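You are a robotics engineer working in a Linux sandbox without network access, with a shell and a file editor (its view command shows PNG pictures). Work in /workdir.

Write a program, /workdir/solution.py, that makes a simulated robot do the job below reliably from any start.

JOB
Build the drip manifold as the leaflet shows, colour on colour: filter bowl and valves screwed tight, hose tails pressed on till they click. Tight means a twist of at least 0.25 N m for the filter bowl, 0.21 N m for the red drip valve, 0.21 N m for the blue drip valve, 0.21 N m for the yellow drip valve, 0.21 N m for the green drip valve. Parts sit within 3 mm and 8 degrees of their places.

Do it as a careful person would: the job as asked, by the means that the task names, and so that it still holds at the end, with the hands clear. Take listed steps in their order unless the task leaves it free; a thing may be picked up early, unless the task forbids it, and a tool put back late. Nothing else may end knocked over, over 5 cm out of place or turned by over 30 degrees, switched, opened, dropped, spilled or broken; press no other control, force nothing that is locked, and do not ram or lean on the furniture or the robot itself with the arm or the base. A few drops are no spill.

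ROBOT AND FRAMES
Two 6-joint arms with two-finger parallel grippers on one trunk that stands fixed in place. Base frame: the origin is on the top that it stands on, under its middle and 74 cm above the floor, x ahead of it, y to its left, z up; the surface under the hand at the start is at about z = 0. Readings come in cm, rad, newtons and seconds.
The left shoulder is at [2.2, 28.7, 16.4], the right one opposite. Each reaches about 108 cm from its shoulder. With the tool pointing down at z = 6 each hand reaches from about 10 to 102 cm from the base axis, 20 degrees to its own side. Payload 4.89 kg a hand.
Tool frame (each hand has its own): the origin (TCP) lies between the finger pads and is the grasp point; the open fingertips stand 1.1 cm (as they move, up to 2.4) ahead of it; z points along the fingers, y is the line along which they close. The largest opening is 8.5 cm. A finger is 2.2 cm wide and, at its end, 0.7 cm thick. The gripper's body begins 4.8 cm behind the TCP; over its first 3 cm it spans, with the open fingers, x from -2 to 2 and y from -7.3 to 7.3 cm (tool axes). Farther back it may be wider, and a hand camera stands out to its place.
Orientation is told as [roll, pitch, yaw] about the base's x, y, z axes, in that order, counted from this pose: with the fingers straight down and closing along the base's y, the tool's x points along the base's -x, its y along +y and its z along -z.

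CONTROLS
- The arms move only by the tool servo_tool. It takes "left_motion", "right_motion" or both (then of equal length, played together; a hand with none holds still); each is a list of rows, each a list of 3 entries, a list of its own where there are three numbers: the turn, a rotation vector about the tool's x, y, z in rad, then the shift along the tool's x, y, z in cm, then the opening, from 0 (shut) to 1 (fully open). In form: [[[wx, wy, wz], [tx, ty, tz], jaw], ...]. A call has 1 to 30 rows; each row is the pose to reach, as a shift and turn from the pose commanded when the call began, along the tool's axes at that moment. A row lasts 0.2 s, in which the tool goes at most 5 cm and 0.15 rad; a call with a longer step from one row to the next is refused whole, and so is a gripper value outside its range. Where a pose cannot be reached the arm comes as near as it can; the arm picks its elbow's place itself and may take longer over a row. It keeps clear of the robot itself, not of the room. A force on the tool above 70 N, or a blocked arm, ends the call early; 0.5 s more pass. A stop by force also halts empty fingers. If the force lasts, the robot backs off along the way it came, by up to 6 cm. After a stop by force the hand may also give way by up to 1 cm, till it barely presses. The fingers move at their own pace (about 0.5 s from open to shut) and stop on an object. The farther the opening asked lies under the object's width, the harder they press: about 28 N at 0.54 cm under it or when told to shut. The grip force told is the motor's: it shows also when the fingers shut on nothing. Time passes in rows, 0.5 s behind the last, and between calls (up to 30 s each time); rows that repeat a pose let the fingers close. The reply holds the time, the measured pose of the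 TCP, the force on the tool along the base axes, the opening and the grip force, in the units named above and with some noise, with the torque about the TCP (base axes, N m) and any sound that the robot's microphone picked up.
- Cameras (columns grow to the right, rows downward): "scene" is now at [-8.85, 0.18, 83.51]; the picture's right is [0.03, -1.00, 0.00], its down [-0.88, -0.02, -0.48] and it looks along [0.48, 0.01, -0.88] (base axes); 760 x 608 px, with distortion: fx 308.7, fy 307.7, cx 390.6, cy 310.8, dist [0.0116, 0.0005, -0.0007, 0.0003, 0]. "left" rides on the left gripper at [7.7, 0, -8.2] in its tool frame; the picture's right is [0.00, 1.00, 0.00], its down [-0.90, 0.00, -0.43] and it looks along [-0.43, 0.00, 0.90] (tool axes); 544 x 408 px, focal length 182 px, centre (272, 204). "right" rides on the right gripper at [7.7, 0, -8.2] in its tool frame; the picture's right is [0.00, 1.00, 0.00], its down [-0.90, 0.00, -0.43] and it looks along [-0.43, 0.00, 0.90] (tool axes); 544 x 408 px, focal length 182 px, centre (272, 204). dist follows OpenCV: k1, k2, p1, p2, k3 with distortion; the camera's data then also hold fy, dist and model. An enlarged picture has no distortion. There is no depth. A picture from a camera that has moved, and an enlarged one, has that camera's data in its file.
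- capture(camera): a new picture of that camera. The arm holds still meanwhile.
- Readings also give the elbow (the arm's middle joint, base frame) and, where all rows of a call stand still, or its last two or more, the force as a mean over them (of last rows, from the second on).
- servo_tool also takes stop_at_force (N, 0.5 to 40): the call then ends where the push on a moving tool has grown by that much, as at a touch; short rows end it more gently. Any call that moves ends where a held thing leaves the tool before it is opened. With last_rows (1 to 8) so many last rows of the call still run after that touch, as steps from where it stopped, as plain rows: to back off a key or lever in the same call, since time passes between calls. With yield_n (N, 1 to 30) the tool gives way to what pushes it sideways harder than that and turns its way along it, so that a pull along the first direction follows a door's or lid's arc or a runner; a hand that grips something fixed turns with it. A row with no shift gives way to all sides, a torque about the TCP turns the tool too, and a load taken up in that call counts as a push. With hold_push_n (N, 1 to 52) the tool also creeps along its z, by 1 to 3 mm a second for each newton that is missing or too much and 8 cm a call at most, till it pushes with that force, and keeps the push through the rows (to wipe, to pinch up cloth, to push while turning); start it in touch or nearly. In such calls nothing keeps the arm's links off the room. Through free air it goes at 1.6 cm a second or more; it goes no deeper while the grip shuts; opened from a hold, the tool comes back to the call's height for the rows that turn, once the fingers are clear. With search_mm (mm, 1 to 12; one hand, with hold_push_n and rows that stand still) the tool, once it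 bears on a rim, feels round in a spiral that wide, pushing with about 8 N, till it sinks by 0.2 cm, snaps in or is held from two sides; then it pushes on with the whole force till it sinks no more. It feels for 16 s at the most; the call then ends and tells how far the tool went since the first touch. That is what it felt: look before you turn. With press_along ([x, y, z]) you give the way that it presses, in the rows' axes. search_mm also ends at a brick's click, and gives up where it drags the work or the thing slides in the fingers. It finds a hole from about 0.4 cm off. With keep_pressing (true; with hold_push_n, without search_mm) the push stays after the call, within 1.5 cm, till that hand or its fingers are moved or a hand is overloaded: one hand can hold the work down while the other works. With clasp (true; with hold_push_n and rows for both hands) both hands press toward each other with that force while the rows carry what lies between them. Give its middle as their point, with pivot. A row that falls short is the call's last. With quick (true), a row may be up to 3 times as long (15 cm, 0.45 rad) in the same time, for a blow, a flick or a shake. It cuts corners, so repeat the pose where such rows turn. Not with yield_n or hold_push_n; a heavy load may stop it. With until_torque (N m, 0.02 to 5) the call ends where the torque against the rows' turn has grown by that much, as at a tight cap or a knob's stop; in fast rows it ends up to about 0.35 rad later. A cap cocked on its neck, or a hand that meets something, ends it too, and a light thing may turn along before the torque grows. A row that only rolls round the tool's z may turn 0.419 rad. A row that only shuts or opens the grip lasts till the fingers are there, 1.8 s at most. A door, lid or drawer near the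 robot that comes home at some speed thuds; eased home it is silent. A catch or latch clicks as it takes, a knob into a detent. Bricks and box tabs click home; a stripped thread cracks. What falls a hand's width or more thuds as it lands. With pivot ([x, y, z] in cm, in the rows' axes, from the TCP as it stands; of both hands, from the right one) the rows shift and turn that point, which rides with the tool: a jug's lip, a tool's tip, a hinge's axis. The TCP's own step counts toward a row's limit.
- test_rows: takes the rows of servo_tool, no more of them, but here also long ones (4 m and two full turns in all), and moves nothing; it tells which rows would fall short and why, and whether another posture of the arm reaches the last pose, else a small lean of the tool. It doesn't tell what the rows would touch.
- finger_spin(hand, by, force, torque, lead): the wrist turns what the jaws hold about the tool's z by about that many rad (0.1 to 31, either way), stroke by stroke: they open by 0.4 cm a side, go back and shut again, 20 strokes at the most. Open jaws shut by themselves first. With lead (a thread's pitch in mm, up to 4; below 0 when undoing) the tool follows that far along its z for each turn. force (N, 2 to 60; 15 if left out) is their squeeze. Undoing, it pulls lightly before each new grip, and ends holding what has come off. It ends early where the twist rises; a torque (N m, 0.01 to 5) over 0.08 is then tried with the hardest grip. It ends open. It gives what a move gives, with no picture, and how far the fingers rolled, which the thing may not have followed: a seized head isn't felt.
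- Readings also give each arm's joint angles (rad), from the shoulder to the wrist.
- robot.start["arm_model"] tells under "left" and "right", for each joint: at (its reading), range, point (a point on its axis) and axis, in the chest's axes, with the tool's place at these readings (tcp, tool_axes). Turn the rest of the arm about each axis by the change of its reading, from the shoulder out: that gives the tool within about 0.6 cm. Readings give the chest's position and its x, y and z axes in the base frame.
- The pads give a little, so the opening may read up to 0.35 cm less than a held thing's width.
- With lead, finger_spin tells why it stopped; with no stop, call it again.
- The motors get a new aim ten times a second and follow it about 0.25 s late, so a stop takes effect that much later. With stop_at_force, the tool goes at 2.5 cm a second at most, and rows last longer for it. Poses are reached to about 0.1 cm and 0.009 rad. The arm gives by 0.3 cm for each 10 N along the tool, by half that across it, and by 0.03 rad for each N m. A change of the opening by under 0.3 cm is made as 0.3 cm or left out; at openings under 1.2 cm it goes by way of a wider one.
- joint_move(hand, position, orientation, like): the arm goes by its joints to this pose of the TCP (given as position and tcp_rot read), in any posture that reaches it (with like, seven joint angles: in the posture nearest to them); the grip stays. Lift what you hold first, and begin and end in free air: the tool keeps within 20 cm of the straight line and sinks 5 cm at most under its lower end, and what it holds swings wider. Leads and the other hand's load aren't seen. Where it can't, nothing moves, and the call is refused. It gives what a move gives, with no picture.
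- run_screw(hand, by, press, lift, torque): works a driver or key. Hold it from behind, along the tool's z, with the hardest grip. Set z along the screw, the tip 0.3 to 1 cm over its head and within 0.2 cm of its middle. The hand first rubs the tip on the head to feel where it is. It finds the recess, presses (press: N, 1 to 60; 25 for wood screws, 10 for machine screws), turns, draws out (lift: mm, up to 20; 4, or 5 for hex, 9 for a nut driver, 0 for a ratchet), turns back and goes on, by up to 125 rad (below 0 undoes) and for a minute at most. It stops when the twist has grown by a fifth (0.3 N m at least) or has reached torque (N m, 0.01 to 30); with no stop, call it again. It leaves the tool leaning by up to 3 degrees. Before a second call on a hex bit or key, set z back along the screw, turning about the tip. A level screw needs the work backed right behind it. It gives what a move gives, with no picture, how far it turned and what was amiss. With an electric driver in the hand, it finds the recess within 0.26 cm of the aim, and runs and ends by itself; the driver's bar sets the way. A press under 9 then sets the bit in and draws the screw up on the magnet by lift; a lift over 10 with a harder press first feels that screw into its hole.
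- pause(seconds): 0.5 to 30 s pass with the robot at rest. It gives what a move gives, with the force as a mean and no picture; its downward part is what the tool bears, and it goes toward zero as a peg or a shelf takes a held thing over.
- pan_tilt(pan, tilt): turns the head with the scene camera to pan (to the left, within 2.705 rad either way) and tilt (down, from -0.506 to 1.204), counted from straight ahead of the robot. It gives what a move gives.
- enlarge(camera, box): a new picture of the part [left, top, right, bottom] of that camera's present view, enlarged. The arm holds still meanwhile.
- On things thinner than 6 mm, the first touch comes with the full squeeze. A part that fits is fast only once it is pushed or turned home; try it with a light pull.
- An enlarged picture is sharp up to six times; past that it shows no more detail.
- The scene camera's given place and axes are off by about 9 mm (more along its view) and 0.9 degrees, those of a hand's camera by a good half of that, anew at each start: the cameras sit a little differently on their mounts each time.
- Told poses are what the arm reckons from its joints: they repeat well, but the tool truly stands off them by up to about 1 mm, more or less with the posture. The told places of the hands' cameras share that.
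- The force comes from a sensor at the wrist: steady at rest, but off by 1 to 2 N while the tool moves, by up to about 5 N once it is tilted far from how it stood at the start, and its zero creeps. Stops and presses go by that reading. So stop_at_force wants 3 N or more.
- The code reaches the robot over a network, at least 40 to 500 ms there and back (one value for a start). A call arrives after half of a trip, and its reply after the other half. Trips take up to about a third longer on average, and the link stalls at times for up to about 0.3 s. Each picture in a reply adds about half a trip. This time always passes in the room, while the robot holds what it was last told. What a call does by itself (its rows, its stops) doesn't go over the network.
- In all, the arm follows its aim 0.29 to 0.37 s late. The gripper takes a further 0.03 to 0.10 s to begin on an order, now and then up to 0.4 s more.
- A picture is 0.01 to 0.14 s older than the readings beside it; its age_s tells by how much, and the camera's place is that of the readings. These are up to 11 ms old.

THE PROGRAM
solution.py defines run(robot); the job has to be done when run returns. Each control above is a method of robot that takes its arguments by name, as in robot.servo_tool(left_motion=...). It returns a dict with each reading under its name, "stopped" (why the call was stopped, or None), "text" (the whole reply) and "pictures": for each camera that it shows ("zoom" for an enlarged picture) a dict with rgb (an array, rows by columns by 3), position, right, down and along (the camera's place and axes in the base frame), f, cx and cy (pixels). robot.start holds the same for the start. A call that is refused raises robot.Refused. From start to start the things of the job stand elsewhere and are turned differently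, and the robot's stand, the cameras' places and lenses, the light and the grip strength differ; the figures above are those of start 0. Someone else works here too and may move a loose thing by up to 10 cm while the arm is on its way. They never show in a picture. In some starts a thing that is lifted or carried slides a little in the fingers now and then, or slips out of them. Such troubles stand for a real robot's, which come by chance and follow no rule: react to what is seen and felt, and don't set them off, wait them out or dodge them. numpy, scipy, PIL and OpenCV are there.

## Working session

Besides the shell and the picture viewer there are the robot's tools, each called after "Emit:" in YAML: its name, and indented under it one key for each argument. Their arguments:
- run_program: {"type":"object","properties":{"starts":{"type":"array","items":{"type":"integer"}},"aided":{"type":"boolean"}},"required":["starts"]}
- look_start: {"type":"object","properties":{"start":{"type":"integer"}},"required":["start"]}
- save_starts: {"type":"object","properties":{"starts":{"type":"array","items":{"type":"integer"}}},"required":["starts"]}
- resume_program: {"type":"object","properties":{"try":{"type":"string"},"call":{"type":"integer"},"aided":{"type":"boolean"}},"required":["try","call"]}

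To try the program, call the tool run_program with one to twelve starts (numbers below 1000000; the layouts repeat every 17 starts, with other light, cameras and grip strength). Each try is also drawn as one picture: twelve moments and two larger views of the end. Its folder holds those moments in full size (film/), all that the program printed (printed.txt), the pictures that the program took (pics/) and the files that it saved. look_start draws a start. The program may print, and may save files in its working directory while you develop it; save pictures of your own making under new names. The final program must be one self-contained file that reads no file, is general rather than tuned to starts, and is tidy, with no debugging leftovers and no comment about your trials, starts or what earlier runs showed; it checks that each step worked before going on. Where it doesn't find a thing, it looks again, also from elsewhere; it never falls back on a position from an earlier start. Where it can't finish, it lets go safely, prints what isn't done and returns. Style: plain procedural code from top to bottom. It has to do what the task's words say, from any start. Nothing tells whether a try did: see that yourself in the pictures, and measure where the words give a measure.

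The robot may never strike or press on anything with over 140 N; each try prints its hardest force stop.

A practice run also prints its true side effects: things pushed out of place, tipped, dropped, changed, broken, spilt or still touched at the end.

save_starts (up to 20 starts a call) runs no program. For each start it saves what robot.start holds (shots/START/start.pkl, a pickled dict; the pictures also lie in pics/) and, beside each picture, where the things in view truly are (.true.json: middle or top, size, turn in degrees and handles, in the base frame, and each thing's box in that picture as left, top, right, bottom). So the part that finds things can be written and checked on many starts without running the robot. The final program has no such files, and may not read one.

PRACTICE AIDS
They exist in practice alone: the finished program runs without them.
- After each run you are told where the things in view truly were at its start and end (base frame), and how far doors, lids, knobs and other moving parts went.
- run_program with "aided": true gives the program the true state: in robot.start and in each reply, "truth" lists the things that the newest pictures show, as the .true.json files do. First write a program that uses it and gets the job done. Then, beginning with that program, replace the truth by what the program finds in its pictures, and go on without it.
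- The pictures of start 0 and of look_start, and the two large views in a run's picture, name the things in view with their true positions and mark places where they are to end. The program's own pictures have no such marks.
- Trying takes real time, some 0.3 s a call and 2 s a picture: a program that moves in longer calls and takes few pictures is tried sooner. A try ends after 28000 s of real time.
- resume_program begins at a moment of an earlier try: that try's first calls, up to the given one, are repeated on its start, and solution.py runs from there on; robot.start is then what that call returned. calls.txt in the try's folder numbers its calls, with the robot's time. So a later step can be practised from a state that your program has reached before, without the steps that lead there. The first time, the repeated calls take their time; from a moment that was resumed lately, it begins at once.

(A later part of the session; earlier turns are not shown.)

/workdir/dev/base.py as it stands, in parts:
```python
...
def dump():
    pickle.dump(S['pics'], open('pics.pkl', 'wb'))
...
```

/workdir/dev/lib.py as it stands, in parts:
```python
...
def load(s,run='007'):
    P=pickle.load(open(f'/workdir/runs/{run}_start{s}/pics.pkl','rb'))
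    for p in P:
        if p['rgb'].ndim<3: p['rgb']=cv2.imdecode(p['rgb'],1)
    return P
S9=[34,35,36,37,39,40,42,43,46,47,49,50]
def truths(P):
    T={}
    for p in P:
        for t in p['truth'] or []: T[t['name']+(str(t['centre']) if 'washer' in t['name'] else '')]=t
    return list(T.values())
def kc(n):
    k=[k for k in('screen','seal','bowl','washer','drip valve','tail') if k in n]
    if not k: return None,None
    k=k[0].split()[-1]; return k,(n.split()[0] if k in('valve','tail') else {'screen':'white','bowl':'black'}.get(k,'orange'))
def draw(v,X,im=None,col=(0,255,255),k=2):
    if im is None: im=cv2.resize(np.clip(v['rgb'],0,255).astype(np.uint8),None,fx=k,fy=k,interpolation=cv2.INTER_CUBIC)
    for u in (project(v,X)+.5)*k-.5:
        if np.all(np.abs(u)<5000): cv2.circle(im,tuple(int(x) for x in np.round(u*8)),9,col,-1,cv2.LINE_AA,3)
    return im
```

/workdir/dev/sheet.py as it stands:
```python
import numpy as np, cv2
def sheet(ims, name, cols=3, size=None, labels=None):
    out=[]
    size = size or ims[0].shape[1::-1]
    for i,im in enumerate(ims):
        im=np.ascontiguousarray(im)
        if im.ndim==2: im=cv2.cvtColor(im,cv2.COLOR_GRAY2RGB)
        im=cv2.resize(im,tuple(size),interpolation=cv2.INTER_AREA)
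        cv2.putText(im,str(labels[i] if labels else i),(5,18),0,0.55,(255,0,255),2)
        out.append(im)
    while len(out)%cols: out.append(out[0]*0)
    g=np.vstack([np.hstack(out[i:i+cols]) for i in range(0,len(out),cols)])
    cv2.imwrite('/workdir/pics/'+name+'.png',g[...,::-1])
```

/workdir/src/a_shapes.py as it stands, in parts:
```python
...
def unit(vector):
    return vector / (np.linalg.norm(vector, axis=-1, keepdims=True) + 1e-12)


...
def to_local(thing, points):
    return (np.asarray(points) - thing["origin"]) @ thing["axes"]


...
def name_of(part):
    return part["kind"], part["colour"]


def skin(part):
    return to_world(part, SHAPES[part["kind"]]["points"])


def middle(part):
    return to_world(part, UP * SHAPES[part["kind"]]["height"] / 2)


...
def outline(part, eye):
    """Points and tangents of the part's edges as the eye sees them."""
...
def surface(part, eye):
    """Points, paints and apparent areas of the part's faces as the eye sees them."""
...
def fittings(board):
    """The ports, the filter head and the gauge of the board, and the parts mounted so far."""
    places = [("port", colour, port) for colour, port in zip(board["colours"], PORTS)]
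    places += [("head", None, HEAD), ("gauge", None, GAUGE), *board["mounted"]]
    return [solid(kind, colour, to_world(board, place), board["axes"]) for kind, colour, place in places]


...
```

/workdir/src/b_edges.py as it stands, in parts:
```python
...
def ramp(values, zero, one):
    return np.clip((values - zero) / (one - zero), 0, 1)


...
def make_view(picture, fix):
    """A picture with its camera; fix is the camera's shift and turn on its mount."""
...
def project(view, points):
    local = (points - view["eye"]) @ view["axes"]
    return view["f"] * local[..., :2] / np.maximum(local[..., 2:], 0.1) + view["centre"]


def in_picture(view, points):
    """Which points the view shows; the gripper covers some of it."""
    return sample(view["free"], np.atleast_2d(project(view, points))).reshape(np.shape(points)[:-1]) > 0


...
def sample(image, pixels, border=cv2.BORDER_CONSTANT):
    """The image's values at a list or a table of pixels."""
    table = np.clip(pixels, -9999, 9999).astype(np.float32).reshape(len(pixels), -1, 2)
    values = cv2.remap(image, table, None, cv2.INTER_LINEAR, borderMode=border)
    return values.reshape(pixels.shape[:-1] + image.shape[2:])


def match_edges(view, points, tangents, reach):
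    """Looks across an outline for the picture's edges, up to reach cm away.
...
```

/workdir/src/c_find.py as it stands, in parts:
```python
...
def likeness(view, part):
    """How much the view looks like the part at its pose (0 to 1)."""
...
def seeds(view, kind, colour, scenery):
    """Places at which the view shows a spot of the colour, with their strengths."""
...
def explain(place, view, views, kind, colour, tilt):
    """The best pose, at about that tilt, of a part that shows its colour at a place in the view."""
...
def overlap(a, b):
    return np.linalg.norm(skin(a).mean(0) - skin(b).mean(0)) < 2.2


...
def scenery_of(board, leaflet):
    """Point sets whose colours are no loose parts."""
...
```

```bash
            part.update(found.pop(index))


def get_bearings(places):
    """Finds the board, the leaflet, the parts and the free table."""
    views = survey(places)
    state.board = detect_board(sum(views.values(), []), [])
    if not state.board:
        raise Setback("the board is not in sight")
    for hand in reversed(list(views)):
        use(hand)
        calibrate_camera()
    views = [corrected(view, state.fixes[hand]) for hand in views for view in views[hand]]
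    state.leaflet = detect_leaflet(views)
    if not state.leaflet:
        raise Setback("the leaflet is not in sight")
    state.loose = [dict(solid(kind, colour, -50 * UP, np.eye(3)), likeness=0) for kind, colour, _ in steps()]
    take_stock(views)
    state.bare = bare_table(views)


def search(part, effort):
    """Looks for a lost part round its last place, and with more effort over the whole table."""
    if effort == 0 and part["origin"][2] > -10:
        take_stock([view_from(part["origin"] + offset, 26) for offset in ((10, -9, 0), (10, 9, 0), (-2, 9, 0), (-2, -9, 0))])
    elif effort < 3:
        take_stock(sum(survey(SURVEYS[effort % 2 - 1]).values(), []))
        state.mirages = []


def locate(name):
    """A loose part of that name, measured from close by, with the views that show it."""
    part = min((part for part in state.loose if name_of(part) == name), key=lambda part: part["likeness"])
    efforts = iter(range(6))
    for _ in range(6):
        if not part["likeness"]:
            search(part, next(efforts))
            continue
        place, expected = middle(part), dict(part)
        use("left" if place[1] > (5 if state.hand == "left" else 18) else "right")
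        views = [view_from(place + (2, aside, 0), place[2] + 11) for aside in (-8, 8)]
        part.update(refined(part, views, thorough=True))
        take_stock(views)
        if not part["likeness"]:
            state.mirages.append(expected)
        elif np.linalg.norm(middle(part) - place) < 3:
            if part["kind"] == "valve":
                part["lever"] = lever_direction(part, views)
            return part, views
    raise Setback("it is nowhere to be seen")


def check_board():
    """Measures the board's place anew, since work on it shifts it; returns the view."""
    command("pause", seconds=0.5)
    back, board = tool_pose(), state.board
    for _ in range(3):
        view = look(WIDE)
        board = fit(board, board_outline, [view], FLAT, (0.6, 0.4, 0.3, 0.2, 0.15, 0.15), board["origin"])
        if edge_support(view, *board_outline(board, view["eye"])) > 0.55:
            state.board = board
            return view
        views = [view_from(state.board["origin"] + (6, aside, 0), SURVEY_Z) for aside in (-6, 6)]
        board = detect_board(views, state.board["mounted"]) or state.board
        back, state.board = compose(board, relative(state.board, back)), board
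        travel(back)
    raise Setback("the board is not clearly seen")


def check_grip():
    """Measures how the part sits in the fingers."""
    pose = tool_pose()
    part, pivot = compose(pose, state.held), backed(pose, -1.5)["origin"]
    view = look_at(skin(part), 1.2)
    view["free"] = view["whole"]
    reaches = (0.3, 0.2, 0.15, 0.1, 0.1)
    best = rated(fit(part, outline, [view], [0.3, 0.03, 0.08, 0.01, 0.03, 0.01], reaches, pivot, pose["axes"]), [view])
    shifts, needed = grid(span(-1.2, 1.2, 0.15), [0], span(-1.5, 1.5, 0.15)) @ pose["axes"].T, best["likeness"] + 0.1
    for tilt in np.linspace(-0.75, 0.75, 11) if best["likeness"] < 0.75 else ():
        slid = moved(part, 0, tilt * pose["axes"][:, 1], pivot)
        slid = moved(slid, shifts[shift_scores(view, slid, shifts).argmax()])
        slid = rated(fit(slid, outline, [view], [1, 0.03, 1, 0.01, 0.2, 0.01], reaches, pivot, pose["axes"]), [view])
        if slid["likeness"] > max(needed, best["likeness"]):
            best = slid
    state.held = relative(pose, best)


# ---------------------------------------------------------------- handling

# For each kind of part, the height of its bottom as it meets its place, as it rests there, and once home.
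HEIGHTS = {"screen": (7.64, 6.2, 6.2), "seal": (7.64, 6.2, 6.2), "bowl": (7.64, 7.2, 6.6),
           "washer": (7.88, 6.24, 6.24), "valve": (7.88, 7.1, 6.6), "tail": (12.4, 10.8, 10.6)}
# The twist that is aimed at in tightening, and the least that counts when the fingers slip sooner.
TWISTS = {"bowl": (0.62, 0.4), "valve": (0.46, 0.33)}


def steps():
    """Kind, colour and place on the board of each part, in the leaflet's order."""
    order = [("screen", "white", HEAD), ("seal", "orange", HEAD), ("bowl", "black", HEAD)]
    order += [("washer", "orange", port) for port in PORTS]
    order += [(kind, colour, port) for kind in ("valve", "tail") for colour, port in zip(state.board["colours"], PORTS)]
    return [(kind, colour, (*place[:2], HEIGHTS[kind][2])) for kind, colour, place in order]


def place_of(step, z):
    return to_world(state.board, (*step[2][:2], z))


def pick(part, views):
    """Grips the part and lifts it clear."""
    grasp = plan_grasp(part)
    pose, width, ring = grasp["pose"], grasp["width"], part["kind"] in RINGS
    travel(backed(pose, HOVER), width + 1.2)
    command("pause", seconds=0.5)
    view = look_at(skin(part), 1.5)
    anew = fit(part, outline, [view], [0.4, 0.4, 0.03, 1e-3, 1e-3, 1e-3], (0.4, 0.3, 0.2, 0.15, 0.1), middle(part))
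    if likeness(view, anew) < 0.3:
        raise Setback("it is no longer where it was")
    pose = moved(pose, middle(anew) - middle(part))
    state.tried.append(pose["axes"])
    move(backed(pose, HOVER - 2))
    touched = move(backed(pose, 1), guard=6)
    if not touched:
        settle(backed(pose, 1))
        touched = move(pose, guard=4, step=0.2)
    if touched:
        # The fingertips swing forward as they close, so they need that much room.
        move(backed(tool_pose(), tip_ahead(width) - tip_ahead(width + 1.2) + (0 if ring else 0.1)))
    if np.linalg.norm(tool_pose()["origin"] - pose["origin"]) > (0.8 if ring else 0.6):
        raise Setback("something is in the way of the fingers")
    if abs(set_gap(0) - width) > 0.45:
        set_gap(width + 1.2)
        raise Setback("the fingers missed it")
    state.loose = [other for other in state.loose if other is not part]
    state.held = relative(tool_pose(), solid(*name_of(part), anew["origin"], anew["axes"]))
    state.held = moved(state.held, -middle(state.held) * (0, 1, 0))
    move(moved(tool_pose(), 3 * UP), step=0.8)
    state.tried.pop()


def let_go(distance):
    """Opens the fingers a little and draws them back."""
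    set_gap(reading("finger_gap") + 0.9)
    move(backed(tool_pose(), distance), step=2)


def set_down():
    """Leaves the held part on a free spot of the table."""
    check_grip()
    pose = plan_set_down()
    travel(moved(pose, 4 * UP))
    if not move(moved(pose, UP), guard=4):
        move(moved(pose, -UP), guard=4, step=0.2)
    state.loose.append(dict(compose(tool_pose(), state.held), likeness=LIKELY))
    let_go(7)


def held_slant():
    return angle_between(state.held["axes"][:, 2], -UP)


def fetch(name):
    """Takes a part so that it points along the fingers; one that lies is stood up first."""
    for _ in range(5):
        pick(*locate(name))
        if held_slant() < END_ON:
            return
        set_down()
    raise Setback("it does not stand up")


def held_height():
    return compose(tool_pose(), state.held)["origin"][2]


def put_on(step):
    """Lowers the held part onto its place and lets go of it."""
    kind = step[0]
    entry, rest, _ = HEIGHTS[kind]
    hover, slack = entry + (7 if kind in ("seal", "bowl") else 5), 0.9 if kind in RINGS else 0.25
    for _ in range(3):
        axes = plan_placing(place_of(step, rest))
        travel(pose_holding(place_of(step, hover), axes))
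        check_board()
        check_grip()
        if held_slant() > END_ON + 0.1 or abs(reading("finger_gap") - GRIPS[kind][0]) > 0.45:
            raise Setback("it has shifted in the fingers")
        state.tried.append(axes)
        move(pose_holding(place_of(step, hover - 1.5), axes))
        above = pose_holding(place_of(step, entry + 0.6), axes)
        if not move(above, guard=5):
            settle(above)
            move(pose_holding(place_of(step, rest - 0.6), axes), guard=4, step=0.15)
            if kind not in RINGS and held_height() > rest + slack:
                servo(still_rows(3, 0), hold_push_n=6, search_mm=4, press_along=[float(v) for v in -above["axes"][2]])
            if held_height() < rest + slack + 0.1:
                state.placed = step
                let_go(8)
                return
        move(moved(tool_pose(), (hover - held_height()) * UP), step=1)
    raise Setback("it does not go onto its place")


def height_on_place(step, expected):
    """The height at which the part is seen on its place; a part that sits badly counts as loose again."""
    for _ in range(2):
        check_board()
        beside = [one for one in fittings(state.board) if np.linalg.norm(one["origin"][:2] - place_of(step, 0)[:2]) < 1]
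        guesses = [dict(solid(*step[:2], place_of(step, expected + rise), np.eye(3)), beside=beside) for rise in (0, 0.6, 1.3)]
        view, freedom = look_at(skin(guesses[1]), 2), [0.02, 0.02, 1, 0.02, 0.02, 1e-3]
        part = max((rated(fit(guess, outline, [view], freedom, (0.4, 0.3, 0.2, 0.15, 0.1), guess["origin"]), [view])
                    for guess in guesses), key=lambda one: one["likeness"])
        if part["likeness"] > 0.4 and part["origin"][2] < HEIGHTS[step[0]][1] + 0.35:
            return part["origin"][2]
        pose = tool_pose()
        travel(upright_pose(place_of(step, pose["origin"][2]), heading(pose)))
    state.placed = None
    state.loose.append(dict(part, beside=[], likeness=part["likeness"] * (part["likeness"] > 0.4)))
    raise Setback("it does not sit on its place")


def regrip(goal, width):
    """Lets go of a screwed part, winds the wrist back by half a turn and grips again."""
    set_gap(width + 0.8)
    pose = tool_pose()
    twist = attitude(pose)[1]
    back = np.pi if twist + np.pi < MAX_TWIST else 0
    rolls = [dict(pose, axes=pose["axes"] @ turn(-angle * UP)) for angle in np.arange(1, 9) * np.pi / 8 if back]
    follow(rolls + [upright_pose(goal, heading(pose) + twist + back)])
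    if set_gap(0) < width - 0.45:
        raise Setback("the fingers missed it")


def stroke(step_angle, push, torque):
    """Turns the gripped part clockwise; returns whether its twist rose by that torque."""
    count = int(min(np.pi + 1e-6, 20 * step_angle, attitude(tool_pose())[1] + MAX_TWIST) / step_angle)
    rows = [row(k * step_angle * UP, (0, 0, 0), 0) for k in range(1, count + 1)]
    return "torque" in (servo(rows, hold_push_n=push, until_torque=torque)["stopped"] or "")


def screw_tight(step):
    """Screws the part down in half turns, then tightens it slowly while pressing the board to the table."""
    (width, height), pose = GRIPS[step[0]], tool_pose()
    goal = place_of(step, step[2][2] + height + tip_ahead(width) - 0.6)
    pose = upright_pose(goal, heading(pose) + attitude(pose)[1])
    move(backed(pose, 6), width + 0.8)
    if move(pose, guard=6):
        raise Setback("something is in the way of the fingers")
    seated, (aim, least) = False, TWISTS[step[0]]
    for _ in range(16):
        regrip(goal, width)
        if not seated:
            seated = stroke(np.pi / 8, 5, 0.1)
        elif stroke(0.1, 8, aim):
            let_go(8)
            return
        else:
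            aim = max(least, 0.85 * aim)
    raise Setback("it does not get tight")


def press_home(step):
    """Presses on the top of the hose tail with shut fingers till it clicks."""
    pose = tool_pose()
    top = place_of(step, HEIGHTS["tail"][1] + SHAPES["tail"]["height"] + tip_ahead(0))
    pose = upright_pose(top, heading(pose) + attitude(pose)[1])
    move(backed(pose, 3))
    set_gap(0)
    for push in (36, 50):
        move(backed(pose, 1))
        settle(backed(pose, 1))
        if move(backed(pose, -0.8), guard=4, step=0.25):
            servo(still_rows(8, 0), hold_push_n=push)
        move(backed(pose, 5))
        if "snap" in state.sounds or "click" in state.sounds:
            set_gap(FULL_GAP)
            return
    raise Setback("it does not click")


def mount(step):
    """Fetches one part, puts it on and fastens it, with a look at it after each."""
    kind, (_, rest, home) = step[0], HEIGHTS[step[0]]
    if state.held:
        set_down()
    if state.placed != step:
        fetch(step[:2])
        state.sounds = ""
        put_on(step)
    height = height_on_place(step, rest)
    if rest != home:
        press_home(step) if kind == "tail" else screw_tight(step)
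        height = height_on_place(step, home)
    if height > home + 0.35:
        raise Setback("it sits too high")
    state.board["mounted"].append(step)


def back_off():
    """After a setback: notes a dropped part as lost and takes the fingers out of the way."""
    command("pause", seconds=1)
    if state.held and reading("finger_gap") < 0.15:
        state.loose.append(dict(solid(*name_of(state.held), tool_pose()["origin"] * (1, 1, 0), np.eye(3)), likeness=0))
        state.held = None
    if not state.held:
        let_go(float(np.clip(clear_height([tool_pose()]) - tool_pose()["origin"][2], 0, HOVER)))


def attempt(task, argument, tries):
    """Runs a task till it works out, at most that many times; returns whether it did."""
    for count in range(tries):
        try:
            if count:
                back_off()
            task(argument)
            return True
        except (Setback, state.robot.Refused) as setback:
            print(f"Setback: {setback}")
    return False


def withdraw(_):
    """Puts down whatever is still held and takes the hand away."""
    back_off()
    if state.held:
        set_down()
    park()


def run(robot):
    begin(robot)
    for hand in SIDES:
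        use(hand)
    if not any(attempt(get_bearings, places, 1) for places in SURVEYS * 2):
        attempt(withdraw, None, 2)
        print("Not done: the whole manifold, since the board or the leaflet was not found.")
        return
    for step in steps():
        print(f"Mounting the {step[1]} {step[0]}.")
        state.tried = []
        if not attempt(mount, step, 7):
            break
    attempt(withdraw, None, 3)
    missing = [f"{colour} {kind}" for kind, colour, _ in steps()[len(state.board["mounted"]):]]
    print(f"Not done: {', '.join(missing)}." if missing else "The manifold is built.")
E
python3 - <<'E'
p='/workdir/src/a_shapes.py'; s=open(p).read()
s=s.replace('BOARD_TOP = 2.12\n','BOARD_TOP, PIPE_TOP = 2.12, 5.6\n'); open(p,'w').write(s)
p='/workdir/src/d_move.py'; s=open(p).read()
s=s.replace('def look(box=(118, 0, 426, 231)):','def look(box=NARROW):').replace('KEEP_OUT = 27\n','KEEP_OUT = 27\n# Parts of the hand camera\'s picture: all that lies beside the fingers, and somewhat more.\nNARROW, WIDE = (118, 0, 426, 231), (90, 0, 454, 273)\n').replace('''"""A view from the hand's camera; by default of all that lies beside the fingers."""''','''"""A view from the hand's camera, with what the gripper and its load cover marked."""''')
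open(p,'w').write(s)
p='/workdir/src/f_job.py'; s=open(p).read()
s=s.replace('WIDE = (90, 0, 454, 273)\n',''); open(p,'w').write(s)
E
cat > dev/t9.py <<'E'
# offline planner test on the scans of run 009
from lib import *
import lib
FIX=pickle.load(open('dev/fix9.pkl','rb')); ims=[]; lab=[]
start=pickle.load(open('shots/0/start.pkl','rb'))
lib.reachable=lambda poses: all(np.linalg.norm(backed(p,24.2)['origin'][:2]-state.bases[state.hand])>25.4 for p in poses)
def setpose(p,gap):
    h=state.hand; state.readings[h+'_position']=p['origin']; state.readings[h+'_tcp_rot']=Rotation.from_matrix(p['axes']@DOWN).as_euler('xyz'); state.readings[h+'_finger_gap']=gap
try: W=pickle.load(open('dev/w10.pkl','rb'))
except Exception: W={}
for s in S9:
    begin(SimpleNamespace(start=start)); t0=time.time()
    if s not in W:
        P=load(s,'009')[:12]; V=[make_view(p,FIX[s,p['cam']]) for p in P]; state.board=FIX[s,'board']; state.leaflet=detect_leaflet(V)
        state.loose=[dict(solid(k,c,-50*UP,np.eye(3)),likeness=0) for k,c,_ in steps()]; take_stock(V); state.bare=bare_table(V); T=truths(P); out=[]
        for p in state.loose:
            sh=[v for v in V if in_picture(v,middle(p))]; p.update(refined(p,sh,True))
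            t=min([t for t in T if kc(t['name'])==name_of(p)],key=lambda t:np.linalg.norm(middle(p)-t['centre'])); e=np.linalg.norm(middle(p)-t['centre']); dt=np.degrees(angle_between(UP,p['axes'][:,2]))-t['tilt']
            if e>0.3 or abs(dt)>4: out.append((name_of(p),round(e,2),round(dt)))
            if p['kind']=='valve':
                p['lever']=lever_direction(p,sh)
                if t['tilt']<3: out.append('L%d'%((np.degrees(np.arctan2(p['lever'][1],p['lever'][0]))-t['yaw']+90+180)%360-180))
        print(s,round(time.time()-t0),out); W[s]=(state.board,state.leaflet,state.loose,state.bare); pickle.dump(W,open('dev/w10.pkl','wb'))
    state.board,state.leaflet,loose,state.bare=pickle.loads(pickle.dumps(W[s])); state.loose=list(loose); out=[]; t0=time.time()
    im=cv2.applyColorMap(np.uint8(np.clip(height_map()*20,0,255)),cv2.COLORMAP_VIRIDIS)[...,::-1].copy()
    for step,p in zip(steps(),loose):
        state.hand='left' if p['origin'][1]>18 else 'right'; txt=p['colour'][0]+p['kind'][0]
        for k in range(4):
            try:
                g=plan_grasp(p); txt+=f" {g['slant']:.2f}/{np.linalg.norm(attitude(g['pose'])[0]):.2f}/c{g['cost']:.1f}"
                state.loose=[o for o in state.loose if o is not p]; setpose(g['pose'],g['width']); state.held=relative(g['pose'],solid(*name_of(p),p['origin'],p['axes']))
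                if held_slant()<END_ON: plan_placing(place_of(step,HEIGHTS[step[0]][1])); break
                d=plan_set_down(); p=compose(d,state.held); txt+=f" ->({middle(p)[0]:.0f},{middle(p)[1]:.0f},t{angle_between(p['axes'][:,2],UP):.2f})"
                if p['axes'][2,2]>0.9: p=solid(*name_of(p),p['origin']*(1,1,0),np.eye(3))
                state.loose.append(p); state.held=None
                a,b=(tuple(int(v) for v in cells(x))[::-1] for x in (d['origin'],backed(d,15)['origin'])); cv2.circle(im,a,5,(255,0,0),-1); cv2.line(im,a,b,(255,0,0),2)
            except Setback as e: txt+=' FAIL '+str(e); break
        state.held=None; state.board['mounted'].append(step)
        if k or g['cost']>1 or 'FAIL' in txt: out.append(txt)
    print(s,s%17,round(time.time()-t0),' | '.join(out),flush=True); ims.append(im[::-1,::-1]); lab.append(s)
sheet(ims,'a',3,(600,375),lab)
E
python3 dev/t9.py
```

```text
34 13 ['L0', 'L-3', 'L3']
34 0 5 rv 1.10/0.59/c4.1 ->(53,-48,t0.17) 0.00/0.00/c0.0 | gt -0.77/0.85/c4.7 ->(56,-30,t0.17) 0.00/0.00/c0.0 | bt -1.57/0.03/c5.8 ->(53,-48,t1.57) 1.20/0.37/c4.2 ->(53,-48,t0.28) 0.00/0.00/c0.0
35 15 ['L-1']
35 1 5 gv 1.20/0.49/c4.5 ->(59,-24,t0.28) 0.00/0.00/c0.0 | yv -1.69/0.01/c5.8 ->(53,-48,t1.57) 1.10/0.47/c3.8 ->(53,-48,t0.17) 0.00/0.00/c0.0 | rv 1.10/0.59/c4.0 ->(53,-39,t0.17) 0.00/0.00/c0.0
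36 29 ['L-10', (('valve', 'yellow'), np.float64(0.35), 0), 'L-9', 'L5', 'L-10', (('tail', 'green'), np.float64(0.3), 0), (('tail', 'yellow'), np.float64(0.36), 0), (('tail', 'blue'), np.float64(0.32), 0), (('tail', 'red'), np.float64(0.34), 5)]
36 2 2 
37 29 ['L-14', 'L4', (('valve', 'red'), np.float64(0.23), -5), (('tail', 'blue'), np.float64(0.3), 0)]
37 3 3 gv -0.77/0.89/c4.8 ->(59,-15,t0.17) 0.00/0.00/c0.0 | rv 1.10/0.49/c3.9 ->(59,-24,t0.17) 0.00/0.00/c0.0
39 29 [(('washer', 'orange'), np.float64(0.14), 12), (('valve', 'yellow'), np.float64(0.28), 7), 'L0', 'L-4', (('tail', 'green'), np.float64(0.32), -4)]
39 5 4 gv -0.77/0.78/c4.2 ->(59,-18,t0.17) 0.00/0.00/c0.0 | yv 1.90/0.09/c5.9 ->(53,-42,t1.57) 1.10/0.47/c3.6 ->(53,-42,t0.17) 0.00/0.00/c0.0 | gt 1.20/0.24/c4.5 ->(50,-39,t0.28) 0.00/0.00/c0.0
40 13 [(('washer', 'orange'), np.float64(0.1), 14), (('washer', 'orange'), np.float64(0.11), 12), 'L0', 'L-5']
40 6 4 ow -0.17/0.17/c1.1 | gv FAIL there is no room to grip it | yv 1.20/0.52/c4.5 ->(59,-21,t0.28) 0.00/0.00/c0.0 | bt -1.57/0.04/c5.8 ->(50,-39,t1.57) 1.20/0.37/c4.2 ->(50,-39,t0.28) 0.00/0.00/c0.0
42 13 [(('washer', 'orange'), np.float64(0.34), 0), (('washer', 'orange'), np.float64(0.1), 13), 'L1', 'L1', 'L2']
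42 8 5 yv 1.69/0.02/c5.8 ->(56,-36,t1.57) 1.10/0.47/c3.6 ->(56,-36,t0.17) 0.00/0.00/c0.0 | gt -1.57/0.01/c5.7 ->(50,-39,t1.57) 1.10/0.47/c4.2 ->(53,-39,t0.17) 0.00/0.00/c0.0 | bt -0.77/0.81/c4.6 ->(62,-24,t0.17) 0.00/0.00/c0.0
43 14 [(('washer', 'orange'), np.float64(0.58), 0), 'L-3', 'L2', 'L4', 'L-3']
43 9 2 
46 12 [(('washer', 'orange'), np.float64(0.11), 12), 'L-2', 'L4']
46 12 4 yv -1.69/0.00/c5.7 ->(53,-51,t1.57) 1.10/0.47/c3.8 ->(53,-51,t0.17) 0.00/0.00/c0.0 | bv 1.57/0.12/c8.9 ->(59,-36,t1.57) 1.10/0.47/c3.7 ->(59,-36,t0.17) 0.00/0.00/c0.0
47 43 [(('valve', 'yellow'), np.float64(84.13), -81), 'L-3', (('tail', 'yellow'), np.float64(36.73), 85)]
47 13 6 gv -0.77/0.91/c4.4 ->(59,-30,t0.17) 0.00/0.00/c0.0 | yv FAIL there is no room to grip it | bv -1.69/0.01/c6.4 ->(59,-27,t1.57) 1.10/0.47/c3.8 ->(59,-27,t0.17) 0.00/0.00/c0.0 | yt 1.10/0.38/c3.6 ->(56,-45,t0.17) 0.00/0.00/c0.0 | bt -1.57/0.02/c5.7 ->(53,-48,t1.57) 1.20/0.37/c4.2 ->(53,-48,t0.28) 0.00/0.00/c0.0
49 14 [(('screen', 'white'), np.float64(0.13), -4), (('washer', 'orange'), np.float64(0.14), 12), 'L2', 'L2', 'L7', 'L4']
49 15 3 ws 1.20/0.30/c4.5 ->(59,42,t0.17) 0.00/0.00/c0.0 | bv 0.35/0.35/c2.6 | bt 1.20/0.40/c4.3 ->(56,-36,t0.28) 0.00/0.00/c0.0
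50 30 ['L-9', 'L-5', 'L-1', (('tail', 'green'), np.float64(0.4), 0), (('tail', 'blue'), np.float64(0.34), 0)]
50 16 2 rv 1.10/0.58/c4.0 ->(59,-24,t0.17) 0.00/0.00/c0.0
```

```bash
cd /workdir && cat > dev/t8.py <<'E'
from lib import *
FIX=pickle.load(open('dev/fix9.pkl','rb')); W=pickle.load(open('dev/w10.pkl','rb')); ims=[]
s=47
P=load(s,'009')[:12]; V=[make_view(p,FIX[s,p['cam']]) for p in P]; b,l=W[s][:2]; sc=scenery_of(b,l)
S=sorted(((st,pl,i) for i,v in enumerate(V) for st,pl,_ in seeds(v,'tail','yellow',sc)),key=lambda x:-x[0])
print(len(S)); print([(round(float(a),2),int(p[0]),int(p[1]),i) for a,p,i in S[:50]])
for st,pl,i in S[:40]:
  if np.hypot(pl[0]-30,pl[1]+15)<4:
    p=explain(pl,V[i],V,'tail','yellow',0); print(i,pl,p['likeness'],p.get('origin'),p['likeness'] and [round(likeness(v,p),2) for v in V if in_picture(v,middle(p))])
  if np.hypot(pl[0]-56,pl[1]+41)<4:
   for k in('tail','valve'):
    p=explain(pl,V[i],V,k,'yellow',1.69); print(k,i,pl,p['likeness'],p.get('origin'),p['likeness'] and [round(likeness(v,p),2) for v in V if in_picture(v,middle(p))])
    if p['likeness']:
        v=V[i]; im=draw(v,outline(p,v['eye'])[0],k=3); u=np.int32(project(v,middle(p))*3); ims.append(cv2.copyMakeBorder(im,150,150,150,150,0)[u[1]:u[1]+300,u[0]:u[0]+300])
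s=40; P=load(s,'009')[:12]; V=[make_view(p,FIX[s,p['cam']]) for p in P]; b,l,L,_=W[s]; p=[p for p in L if name_of(p)==('valve','green')][0]
print(to_local(l,p['origin']),l['axes'].T@p['axes'][:,2],p['lever'])
for i in (7,8):
    v=V[i]; im=draw(v,outline(p,v['eye'])[0],k=3); u=np.int32(project(v,middle(p))*3); ims.append(cv2.copyMakeBorder(im,250,250,250,250,0)[u[1]:u[1]+500,u[0]:u[0]+500])
sheet(ims,'a',4,(400,400))
E
python3 dev/t8.py
```

```text
23
[(0.49, 54, -41, 6), (0.48, 53, -41, 11), (0.48, 54, -41, 7), (0.47, 53, -41, 10), (0.45, 53, -40, 9), (0.36, 54, -40, 8), (0.28, 30, -13, 3), (0.2, 31, -15, 7), (0.18, 31, -15, 8), (0.13, 30, -16, 10), (0.05, 28, -69, 11), (0.05, 37, -13, 3), (0.05, 44, 32, 3), (0.04, 44, 32, 2), (0.04, 32, 17, 9), (0.03, 43, 17, 9), (0.03, 45, -13, 3), (0.02, 43, 38, 3), (0.02, 31, -29, 8), (0.02, 32, 18, 2), (0.02, 47, -13, 2), (0.02, 30, -1, 3), (0.02, 44, -37, 9)]
tail 6 [ 54.  -41.6   2. ] 0.5821223724520279 [ 53.236 -41.985   0.888] [0.53, 0.63, 0.26]
valve 6 [ 54.  -41.6   2. ] 0.5585991685706435 [ 53.321 -41.912   1.714] [0.29, 0.54, 0.58]
tail 11 [ 53.2 -41.6   2. ] 0.43060711753880604 [ 53.308 -41.948   0.525] [0.51, 0.35, 0.21, 0.02, 0.02, 0.02]
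valve 11 [ 53.2 -41.6   2. ] 0.47043079577325253 [ 53.263 -41.824   1.396] [0.42, 0.44, 0.5]
tail 7 [ 54.4 -41.6   2. ] 0.49911986905697164 [ 53.32  -42.279   1.325] [0.44, 0.55, 0.41]
valve 7 [ 54.4 -41.6   2. ] 0.5522300303250741 [ 53.319 -41.911   1.722] [0.3, 0.53, 0.57]
tail 10 [ 53.6 -41.2   2. ] 0.2586647101948606 [ 53.507 -42.027   0.637] [0.34, 0.17, 0.12, 0.03]
valve 10 [ 53.6 -41.2   2. ] 0.4675367280284982 [ 53.275 -41.808   1.289] [0.42, 0.42, 0.51]
tail 9 [ 53.6 -40.8   2. ] 0.484091386552572 [ 53.268 -42.134   1.399] [0.47, 0.49, 0.44]
valve 9 [ 53.6 -40.8   2. ] 0.5538723490151971 [ 53.32  -41.906   1.709] [0.29, 0.53, 0.58]
tail 8 [ 54.4 -40.8   2. ] 0.505299568406165 [ 53.299 -42.091   1.562] [0.49, 0.36, 0.52]
valve 8 [ 54.4 -40.8   2. ] 0.5499341871234293 [ 53.322 -41.914   1.719] [0.3, 0.53, 0.57]
3 [ 30. -14.   2.] 0.5484894497248884 [ 29.872 -15.295   0.772] [0.7, 0.27, 0.39]
7 [ 31.2 -16.    2. ] 0.5331078720240128 [ 29.863 -15.302   0.714] [0.62, 0.26, 0.45]
8 [ 31.2 -15.2   2. ] 0.5629119371290799 [ 29.963 -15.346   0.665] [0.74, 0.31, 0.39]
10 [ 30.  -16.8   2. ] 0.5275959101977337 [ 29.858 -15.302   0.719] [0.59, 0.34, 0.47]
[  4.942 -20.93    1.369] [ 0.81  -0.573 -0.13 ] [ 0.199  0.461 -0.865]
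```

View /workdir/pics/a.png

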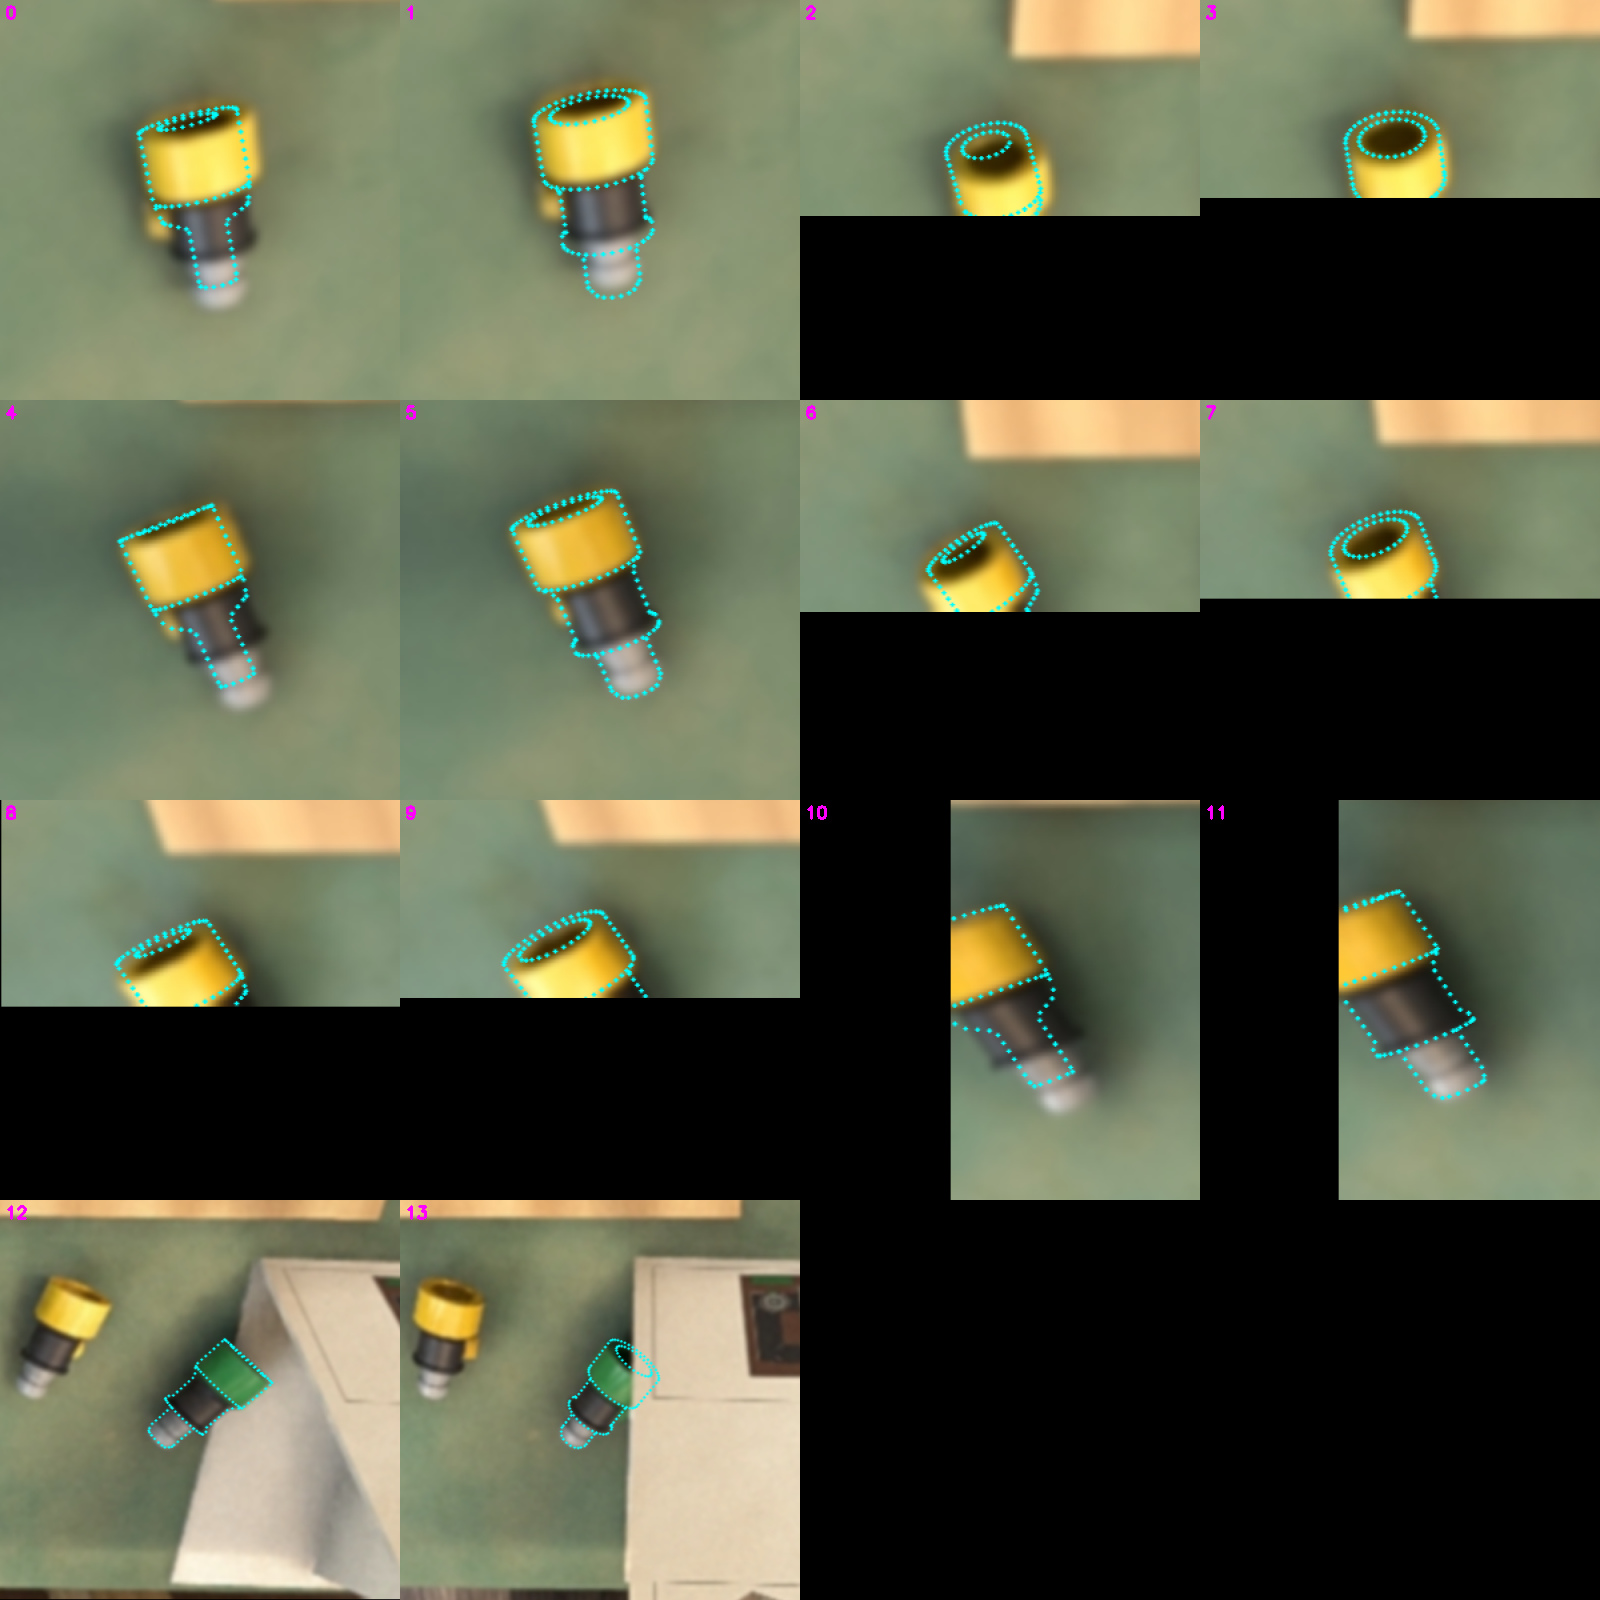

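```bash
cd /workdir && cat > dev/t10.py <<'E'
# collect true / false candidates for likeness tuning
from lib import *
FIX=pickle.load(open('dev/fix9.pkl','rb')); W=pickle.load(open('dev/w10.pkl','rb')); C={}
for s in S9[int(sys.argv[1])::2]:
    P=load(s,'009')[:12]; V=[make_view(p,FIX[s,p['cam']]) for p in P]; b,l=W[s][:2]; sc=scenery_of(b,l); T=truths(P); C[s]=[]
    for k,c in set(kc(t['name']) for t in T)-{(None,None)}:
        S=sorted((x for v in V for x in seeds(v,k,c,sc)),key=lambda x:-x[0])[:24]; F=[]
        for st,pl,v in S[::2]:
            for tilt in (0,1.69) if c!='orange' else (0,0.8):
                p=explain(pl,v,V,k,c,tilt)
                if p['likeness']>0.25 and not any(overlap(p,o) for o in fittings(b)):
                    t=min([t for t in T if kc(t['name'])==(k,c)],key=lambda t:np.linalg.norm(middle(p)-t['centre'])); e=np.linalg.norm(middle(p)-t['centre'])
                    if e<0.6 or e>3: F.append(dict(p,true=e<0.6))
        F.sort(key=lambda p:-p['likeness']); G=[]
        for p in F:
            if not any(np.linalg.norm(middle(p)-middle(g))<(1.5 if p['true'] else 0.4) for g in G): G.append(p)
        C[s]+=G
pickle.dump(C,open(f'dev/cand{sys.argv[1]}.pkl','wb'))
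E
python3 dev/t10.py 0 & python3 dev/t10.py 1; wait
cat > dev/t11.py <<'E'
from lib import *
FIX=pickle.load(open('dev/fix9.pkl','rb')); C={**pickle.load(open('dev/cand0.pkl','rb')),**pickle.load(open('dev/cand1.pkl','rb'))}; R=[]
for s in S9:
    P=load(s,'009')[:12]; V=[make_view(p,FIX[s,p['cam']]) for p in P]
    for p in C[s]:
        fs=[]
        for v in V:
            if not in_picture(v,middle(p)): continue
            pts,tg=outline(p,v['eye']); ok=in_picture(v,pts); cov=ok.mean(); pts,tg=pts[ok],tg[ok]
            _,_,err,found=match_edges(v,pts,tg,0.2); px=np.linalg.norm(middle(p)-v['eye'])/v['f']
            u,w=unit(project(v,pts+0.01*tg)-project(v,pts)).T; d=(sample(v['direction'],project(v,pts))*np.c_[w*w-u*u,-2*u*w]).sum(1)
            sp,pa,ar=surface(p,v['eye']); ok=in_picture(v,sp); sh={}
            for q in set(pa)&set(v['paint']):
                ch=(pa==q)&ok
                if ch.any(): sh[str(q)]=(sample(v['paint'][q],project(v,sp[ch]))@ar[ch],ar[ch].sum())
            fs.append(dict(err=err,found=found,px=px,d=d,sh=sh,cov=cov))
        R.append((s,p,fs))
pickle.dump(R,open('dev/feat.pkl','wb'))
E
python3 dev/t11.py
cat > dev/t12.py <<'E'
from lib import *
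R=pickle.load(open('dev/feat.pkl','rb'))
def L(f,tol,dr,top):
    e=f['found']*np.exp(-0.5*(f['err']/np.hypot(0.06,tol*f['px']))**2)
    if dr: e=e*ramp(f['d'],*dr)
    sh=np.array([1]+[(a+0.15)/(b+0.2) for a,b in f['sh'].values()])
    return e.mean()*np.prod(ramp(sh,0,top))*min(1,f['cov']+0.2)
for par in [(0.5,None,0.5),(1.2,None,0.5),(1.2,(0,0.6),0.5),(1.2,(0.3,0.8),0.5),(1.2,(0.3,0.8),0.7),(1.2,(0.3,0.8),0.85),(2,(0.3,0.8),0.7),(2,(0.5,0.9),0.7),(2,(0,0.6),0.7)]:
    out=[]
    for k in ('screen','seal','bowl','washer','valve','tail'):
        sc=lambda tr:np.array([np.mean(sorted([0]+[L(f,*par) for f in fs])[-2:]) for s,p,fs in R if p['kind']==k and p['true']==tr]+([] if tr else [0]))
        t,f=np.sort(sc(True)),np.sort(sc(False)); out.append(f"{k[:3]} {t[0]:.2f},{t[1]:.2f},{np.median(t):.2f}|{f[-1]:.2f}")
    print(par,'  '.join(out))
E
python3 dev/t12.py
```

```text
(0.5, None, 0.5) scr 0.68,0.70,0.80|0.56  sea 0.73,0.76,0.81|0.45  bow 0.74,0.75,0.85|0.52  was 0.70,0.72,0.81|0.71  val 0.56,0.56,0.76|0.41  tai 0.52,0.59,0.79|0.67
(1.2, None, 0.5) scr 0.86,0.87,0.93|0.67  sea 0.89,0.91,0.93|0.60  bow 0.83,0.85,0.94|0.65  was 0.87,0.87,0.93|0.87  val 0.69,0.73,0.89|0.53  tai 0.60,0.72,0.90|0.82
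(1.2, (0, 0.6), 0.5) scr 0.72,0.74,0.85|0.59  sea 0.89,0.91,0.93|0.43  bow 0.81,0.83,0.93|0.55  was 0.87,0.87,0.93|0.69  val 0.58,0.58,0.76|0.37  tai 0.59,0.59,0.80|0.69
(1.2, (0.3, 0.8), 0.5) scr 0.60,0.66,0.76|0.56  sea 0.89,0.90,0.93|0.36  bow 0.78,0.78,0.87|0.45  was 0.85,0.86,0.92|0.63  val 0.44,0.44,0.66|0.28  tai 0.45,0.50,0.67|0.60
(1.2, (0.3, 0.8), 0.7) scr 0.60,0.66,0.74|0.53  sea 0.89,0.90,0.93|0.32  bow 0.60,0.73,0.80|0.40  was 0.85,0.86,0.92|0.63  val 0.32,0.36,0.57|0.17  tai 0.43,0.43,0.65|0.50
(1.2, (0.3, 0.8), 0.85) scr 0.55,0.58,0.66|0.44  sea 0.89,0.90,0.93|0.28  bow 0.49,0.64,0.74|0.39  was 0.85,0.86,0.92|0.62  val 0.26,0.29,0.45|0.11  tai 0.34,0.35,0.61|0.41
(2, (0.3, 0.8), 0.7) scr 0.65,0.70,0.77|0.54  sea 0.95,0.95,0.97|0.34  bow 0.62,0.76,0.84|0.42  was 0.90,0.91,0.96|0.66  val 0.34,0.38,0.61|0.19  tai 0.46,0.47,0.69|0.55
(2, (0.5, 0.9), 0.7) scr 0.52,0.62,0.68|0.49  sea 0.90,0.91,0.93|0.27  bow 0.59,0.68,0.78|0.33  was 0.79,0.84,0.90|0.60  val 0.25,0.27,0.50|0.14  tai 0.33,0.33,0.53|0.48
(2, (0, 0.6), 0.7) scr 0.78,0.79,0.86|0.57  sea 0.95,0.96,0.97|0.41  bow 0.64,0.81,0.89|0.50  was 0.91,0.93,0.97|0.76  val 0.45,0.50,0.73|0.24  tai 0.56,0.56,0.82|0.61
```

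```bash
cd /workdir && cat >> dev/t12.py <<'E'
FIX=pickle.load(open('dev/fix9.pkl','rb')); par=(1.5,(-0.2,0.4),0.5); ims=[]; lab=[]
sc=lambda fs:np.mean(sorted([0]+[L(f,*par) for f in fs])[-2:])
A=sorted([r for r in R if r[1]['true']],key=lambda r:sc(r[2]))[:6]; B=[]
for r in sorted([r for r in R if not r[1]['true']],key=lambda r:-sc(r[2])):
    if not any(r[0]==b[0] and r[1]['kind']==b[1]['kind'] and overlap(r[1],b[1]) for b in B): B.append(r)
for s,p,fs in A+B[:12]:
    P=load(s,'009')[:12]; V=[v for v in (make_view(q,FIX[s,q['cam']]) for q in P) if in_picture(v,middle(p))]; i=np.argsort([L(f,*par) for f in fs])[-2:][0]; v=V[i]; f=fs[i]
    im=draw(v,outline(p,v['eye'])[0],k=3); u=np.int32(project(v,middle(p))*3); ims.append(cv2.copyMakeBorder(im,150,150,150,150,0)[u[1]:u[1]+300,u[0]:u[0]+300]); lab.append(f"{s} {p['colour']} {p['kind']} {sc(fs):.2f}")
    print(lab[-1],p['true'],'low %.1f'%skin(p)[:,2].min(),[round(float(L(f,*par)),2) for f in fs],{k:(round(float(a/b),2),round(float(b),1)) for k,(a,b) in f['sh'].items()})
sheet(ims,'a',6,(300,300),lab)
E
python3 dev/t12.py | tail -18
```

```text
36 blue tail 0.61 True low 1.0 [0.75, 0.48, 0.19, 0.21] {'blue': (0.52, 2.1), 'grey': (0.95, 3.6)}
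47 yellow valve 0.67 True low 0.0 [0.45, 0.7, 0.65] {'yellow': (0.99, 3.2), 'grey': (0.94, 2.7), 'black': (0.5, 5.2)}
40 green valve 0.68 True low -0.0 [0.0, 0.76, 0.6] {'grey': (0.96, 1.8), 'black': (0.62, 4.6), 'green': (0.55, 6.5)}
36 green valve 0.69 True low 0.9 [0.37, 0.77, 0.6, 0.61, 0.3] {'grey': (0.91, 2.1), 'black': (0.69, 5.8), 'green': (0.3, 1.5)}
43 green tail 0.69 True low -0.0 [0.77, 0.26, 0.62] {'grey': (0.93, 5.9), 'green': (0.59, 2.5)}
50 blue tail 0.72 True low 0.8 [0.29, 0.91, 0.53, 0.19, 0.08] {'blue': (0.27, 2.0), 'grey': (0.92, 5.6)}
46 orange washer 0.76 False low -0.2 [0.67, 0.54, 0.41, 0.48, 0.65, 0.86] {'orange': (0.88, 2.6)}
49 yellow tail 0.76 False low 1.9 [0.66, 0.87, 0.34, 0.3, 0.33, 0.55] {'yellow': (0.49, 2.9), 'grey': (0.57, 5.8)}
39 blue tail 0.76 False low 2.1 [0.1, 0.28, 0.08, 0.87, 0.66, 0.23] {'blue': (0.47, 1.8), 'grey': (0.57, 5.4)}
43 orange washer 0.75 False low -0.1 [0.76, 0.51, 0.37, 0.46, 0.5, 0.74, 0.04] {'orange': (0.91, 1.9)}
35 orange washer 0.74 False low -0.2 [0.45, 0.39, 0.71, 0.77, 0.43, 0.5] {'orange': (0.72, 3.0)}
36 orange washer 0.74 False low -0.2 [0.67, 0.53, 0.4, 0.49, 0.62, 0.81, 0.23] {'orange': (0.77, 2.8)}
42 orange washer 0.73 False low -0.3 [0.39, 0.35, 0.74, 0.73, 0.41, 0.51] {'orange': (0.98, 2.3)}
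47 orange washer 0.72 False low -0.3 [0.63, 0.47, 0.38, 0.5, 0.6, 0.82] {'orange': (0.8, 2.8)}
46 red tail 0.72 False low 0.5 [0.38, 0.6, 0.37, 0.35, 0.84, 0.41] {'grey': (0.38, 5.4), 'red': (0.91, 1.5)}
40 red tail 0.72 False low 1.2 [0.34, 0.61, 0.53, 0.82, 0.56, 0.5] {'grey': (0.44, 5.9), 'red': (0.56, 3.4)}
37 orange washer 0.69 False low -0.1 [0.42, 0.4, 0.61, 0.76, 0.55, 0.48] {'orange': (0.63, 3.4)}
39 orange washer 0.68 False low -0.4 [0.55, 0.43, 0.45, 0.55, 0.65, 0.71] {'orange': (0.66, 3.3)}
```

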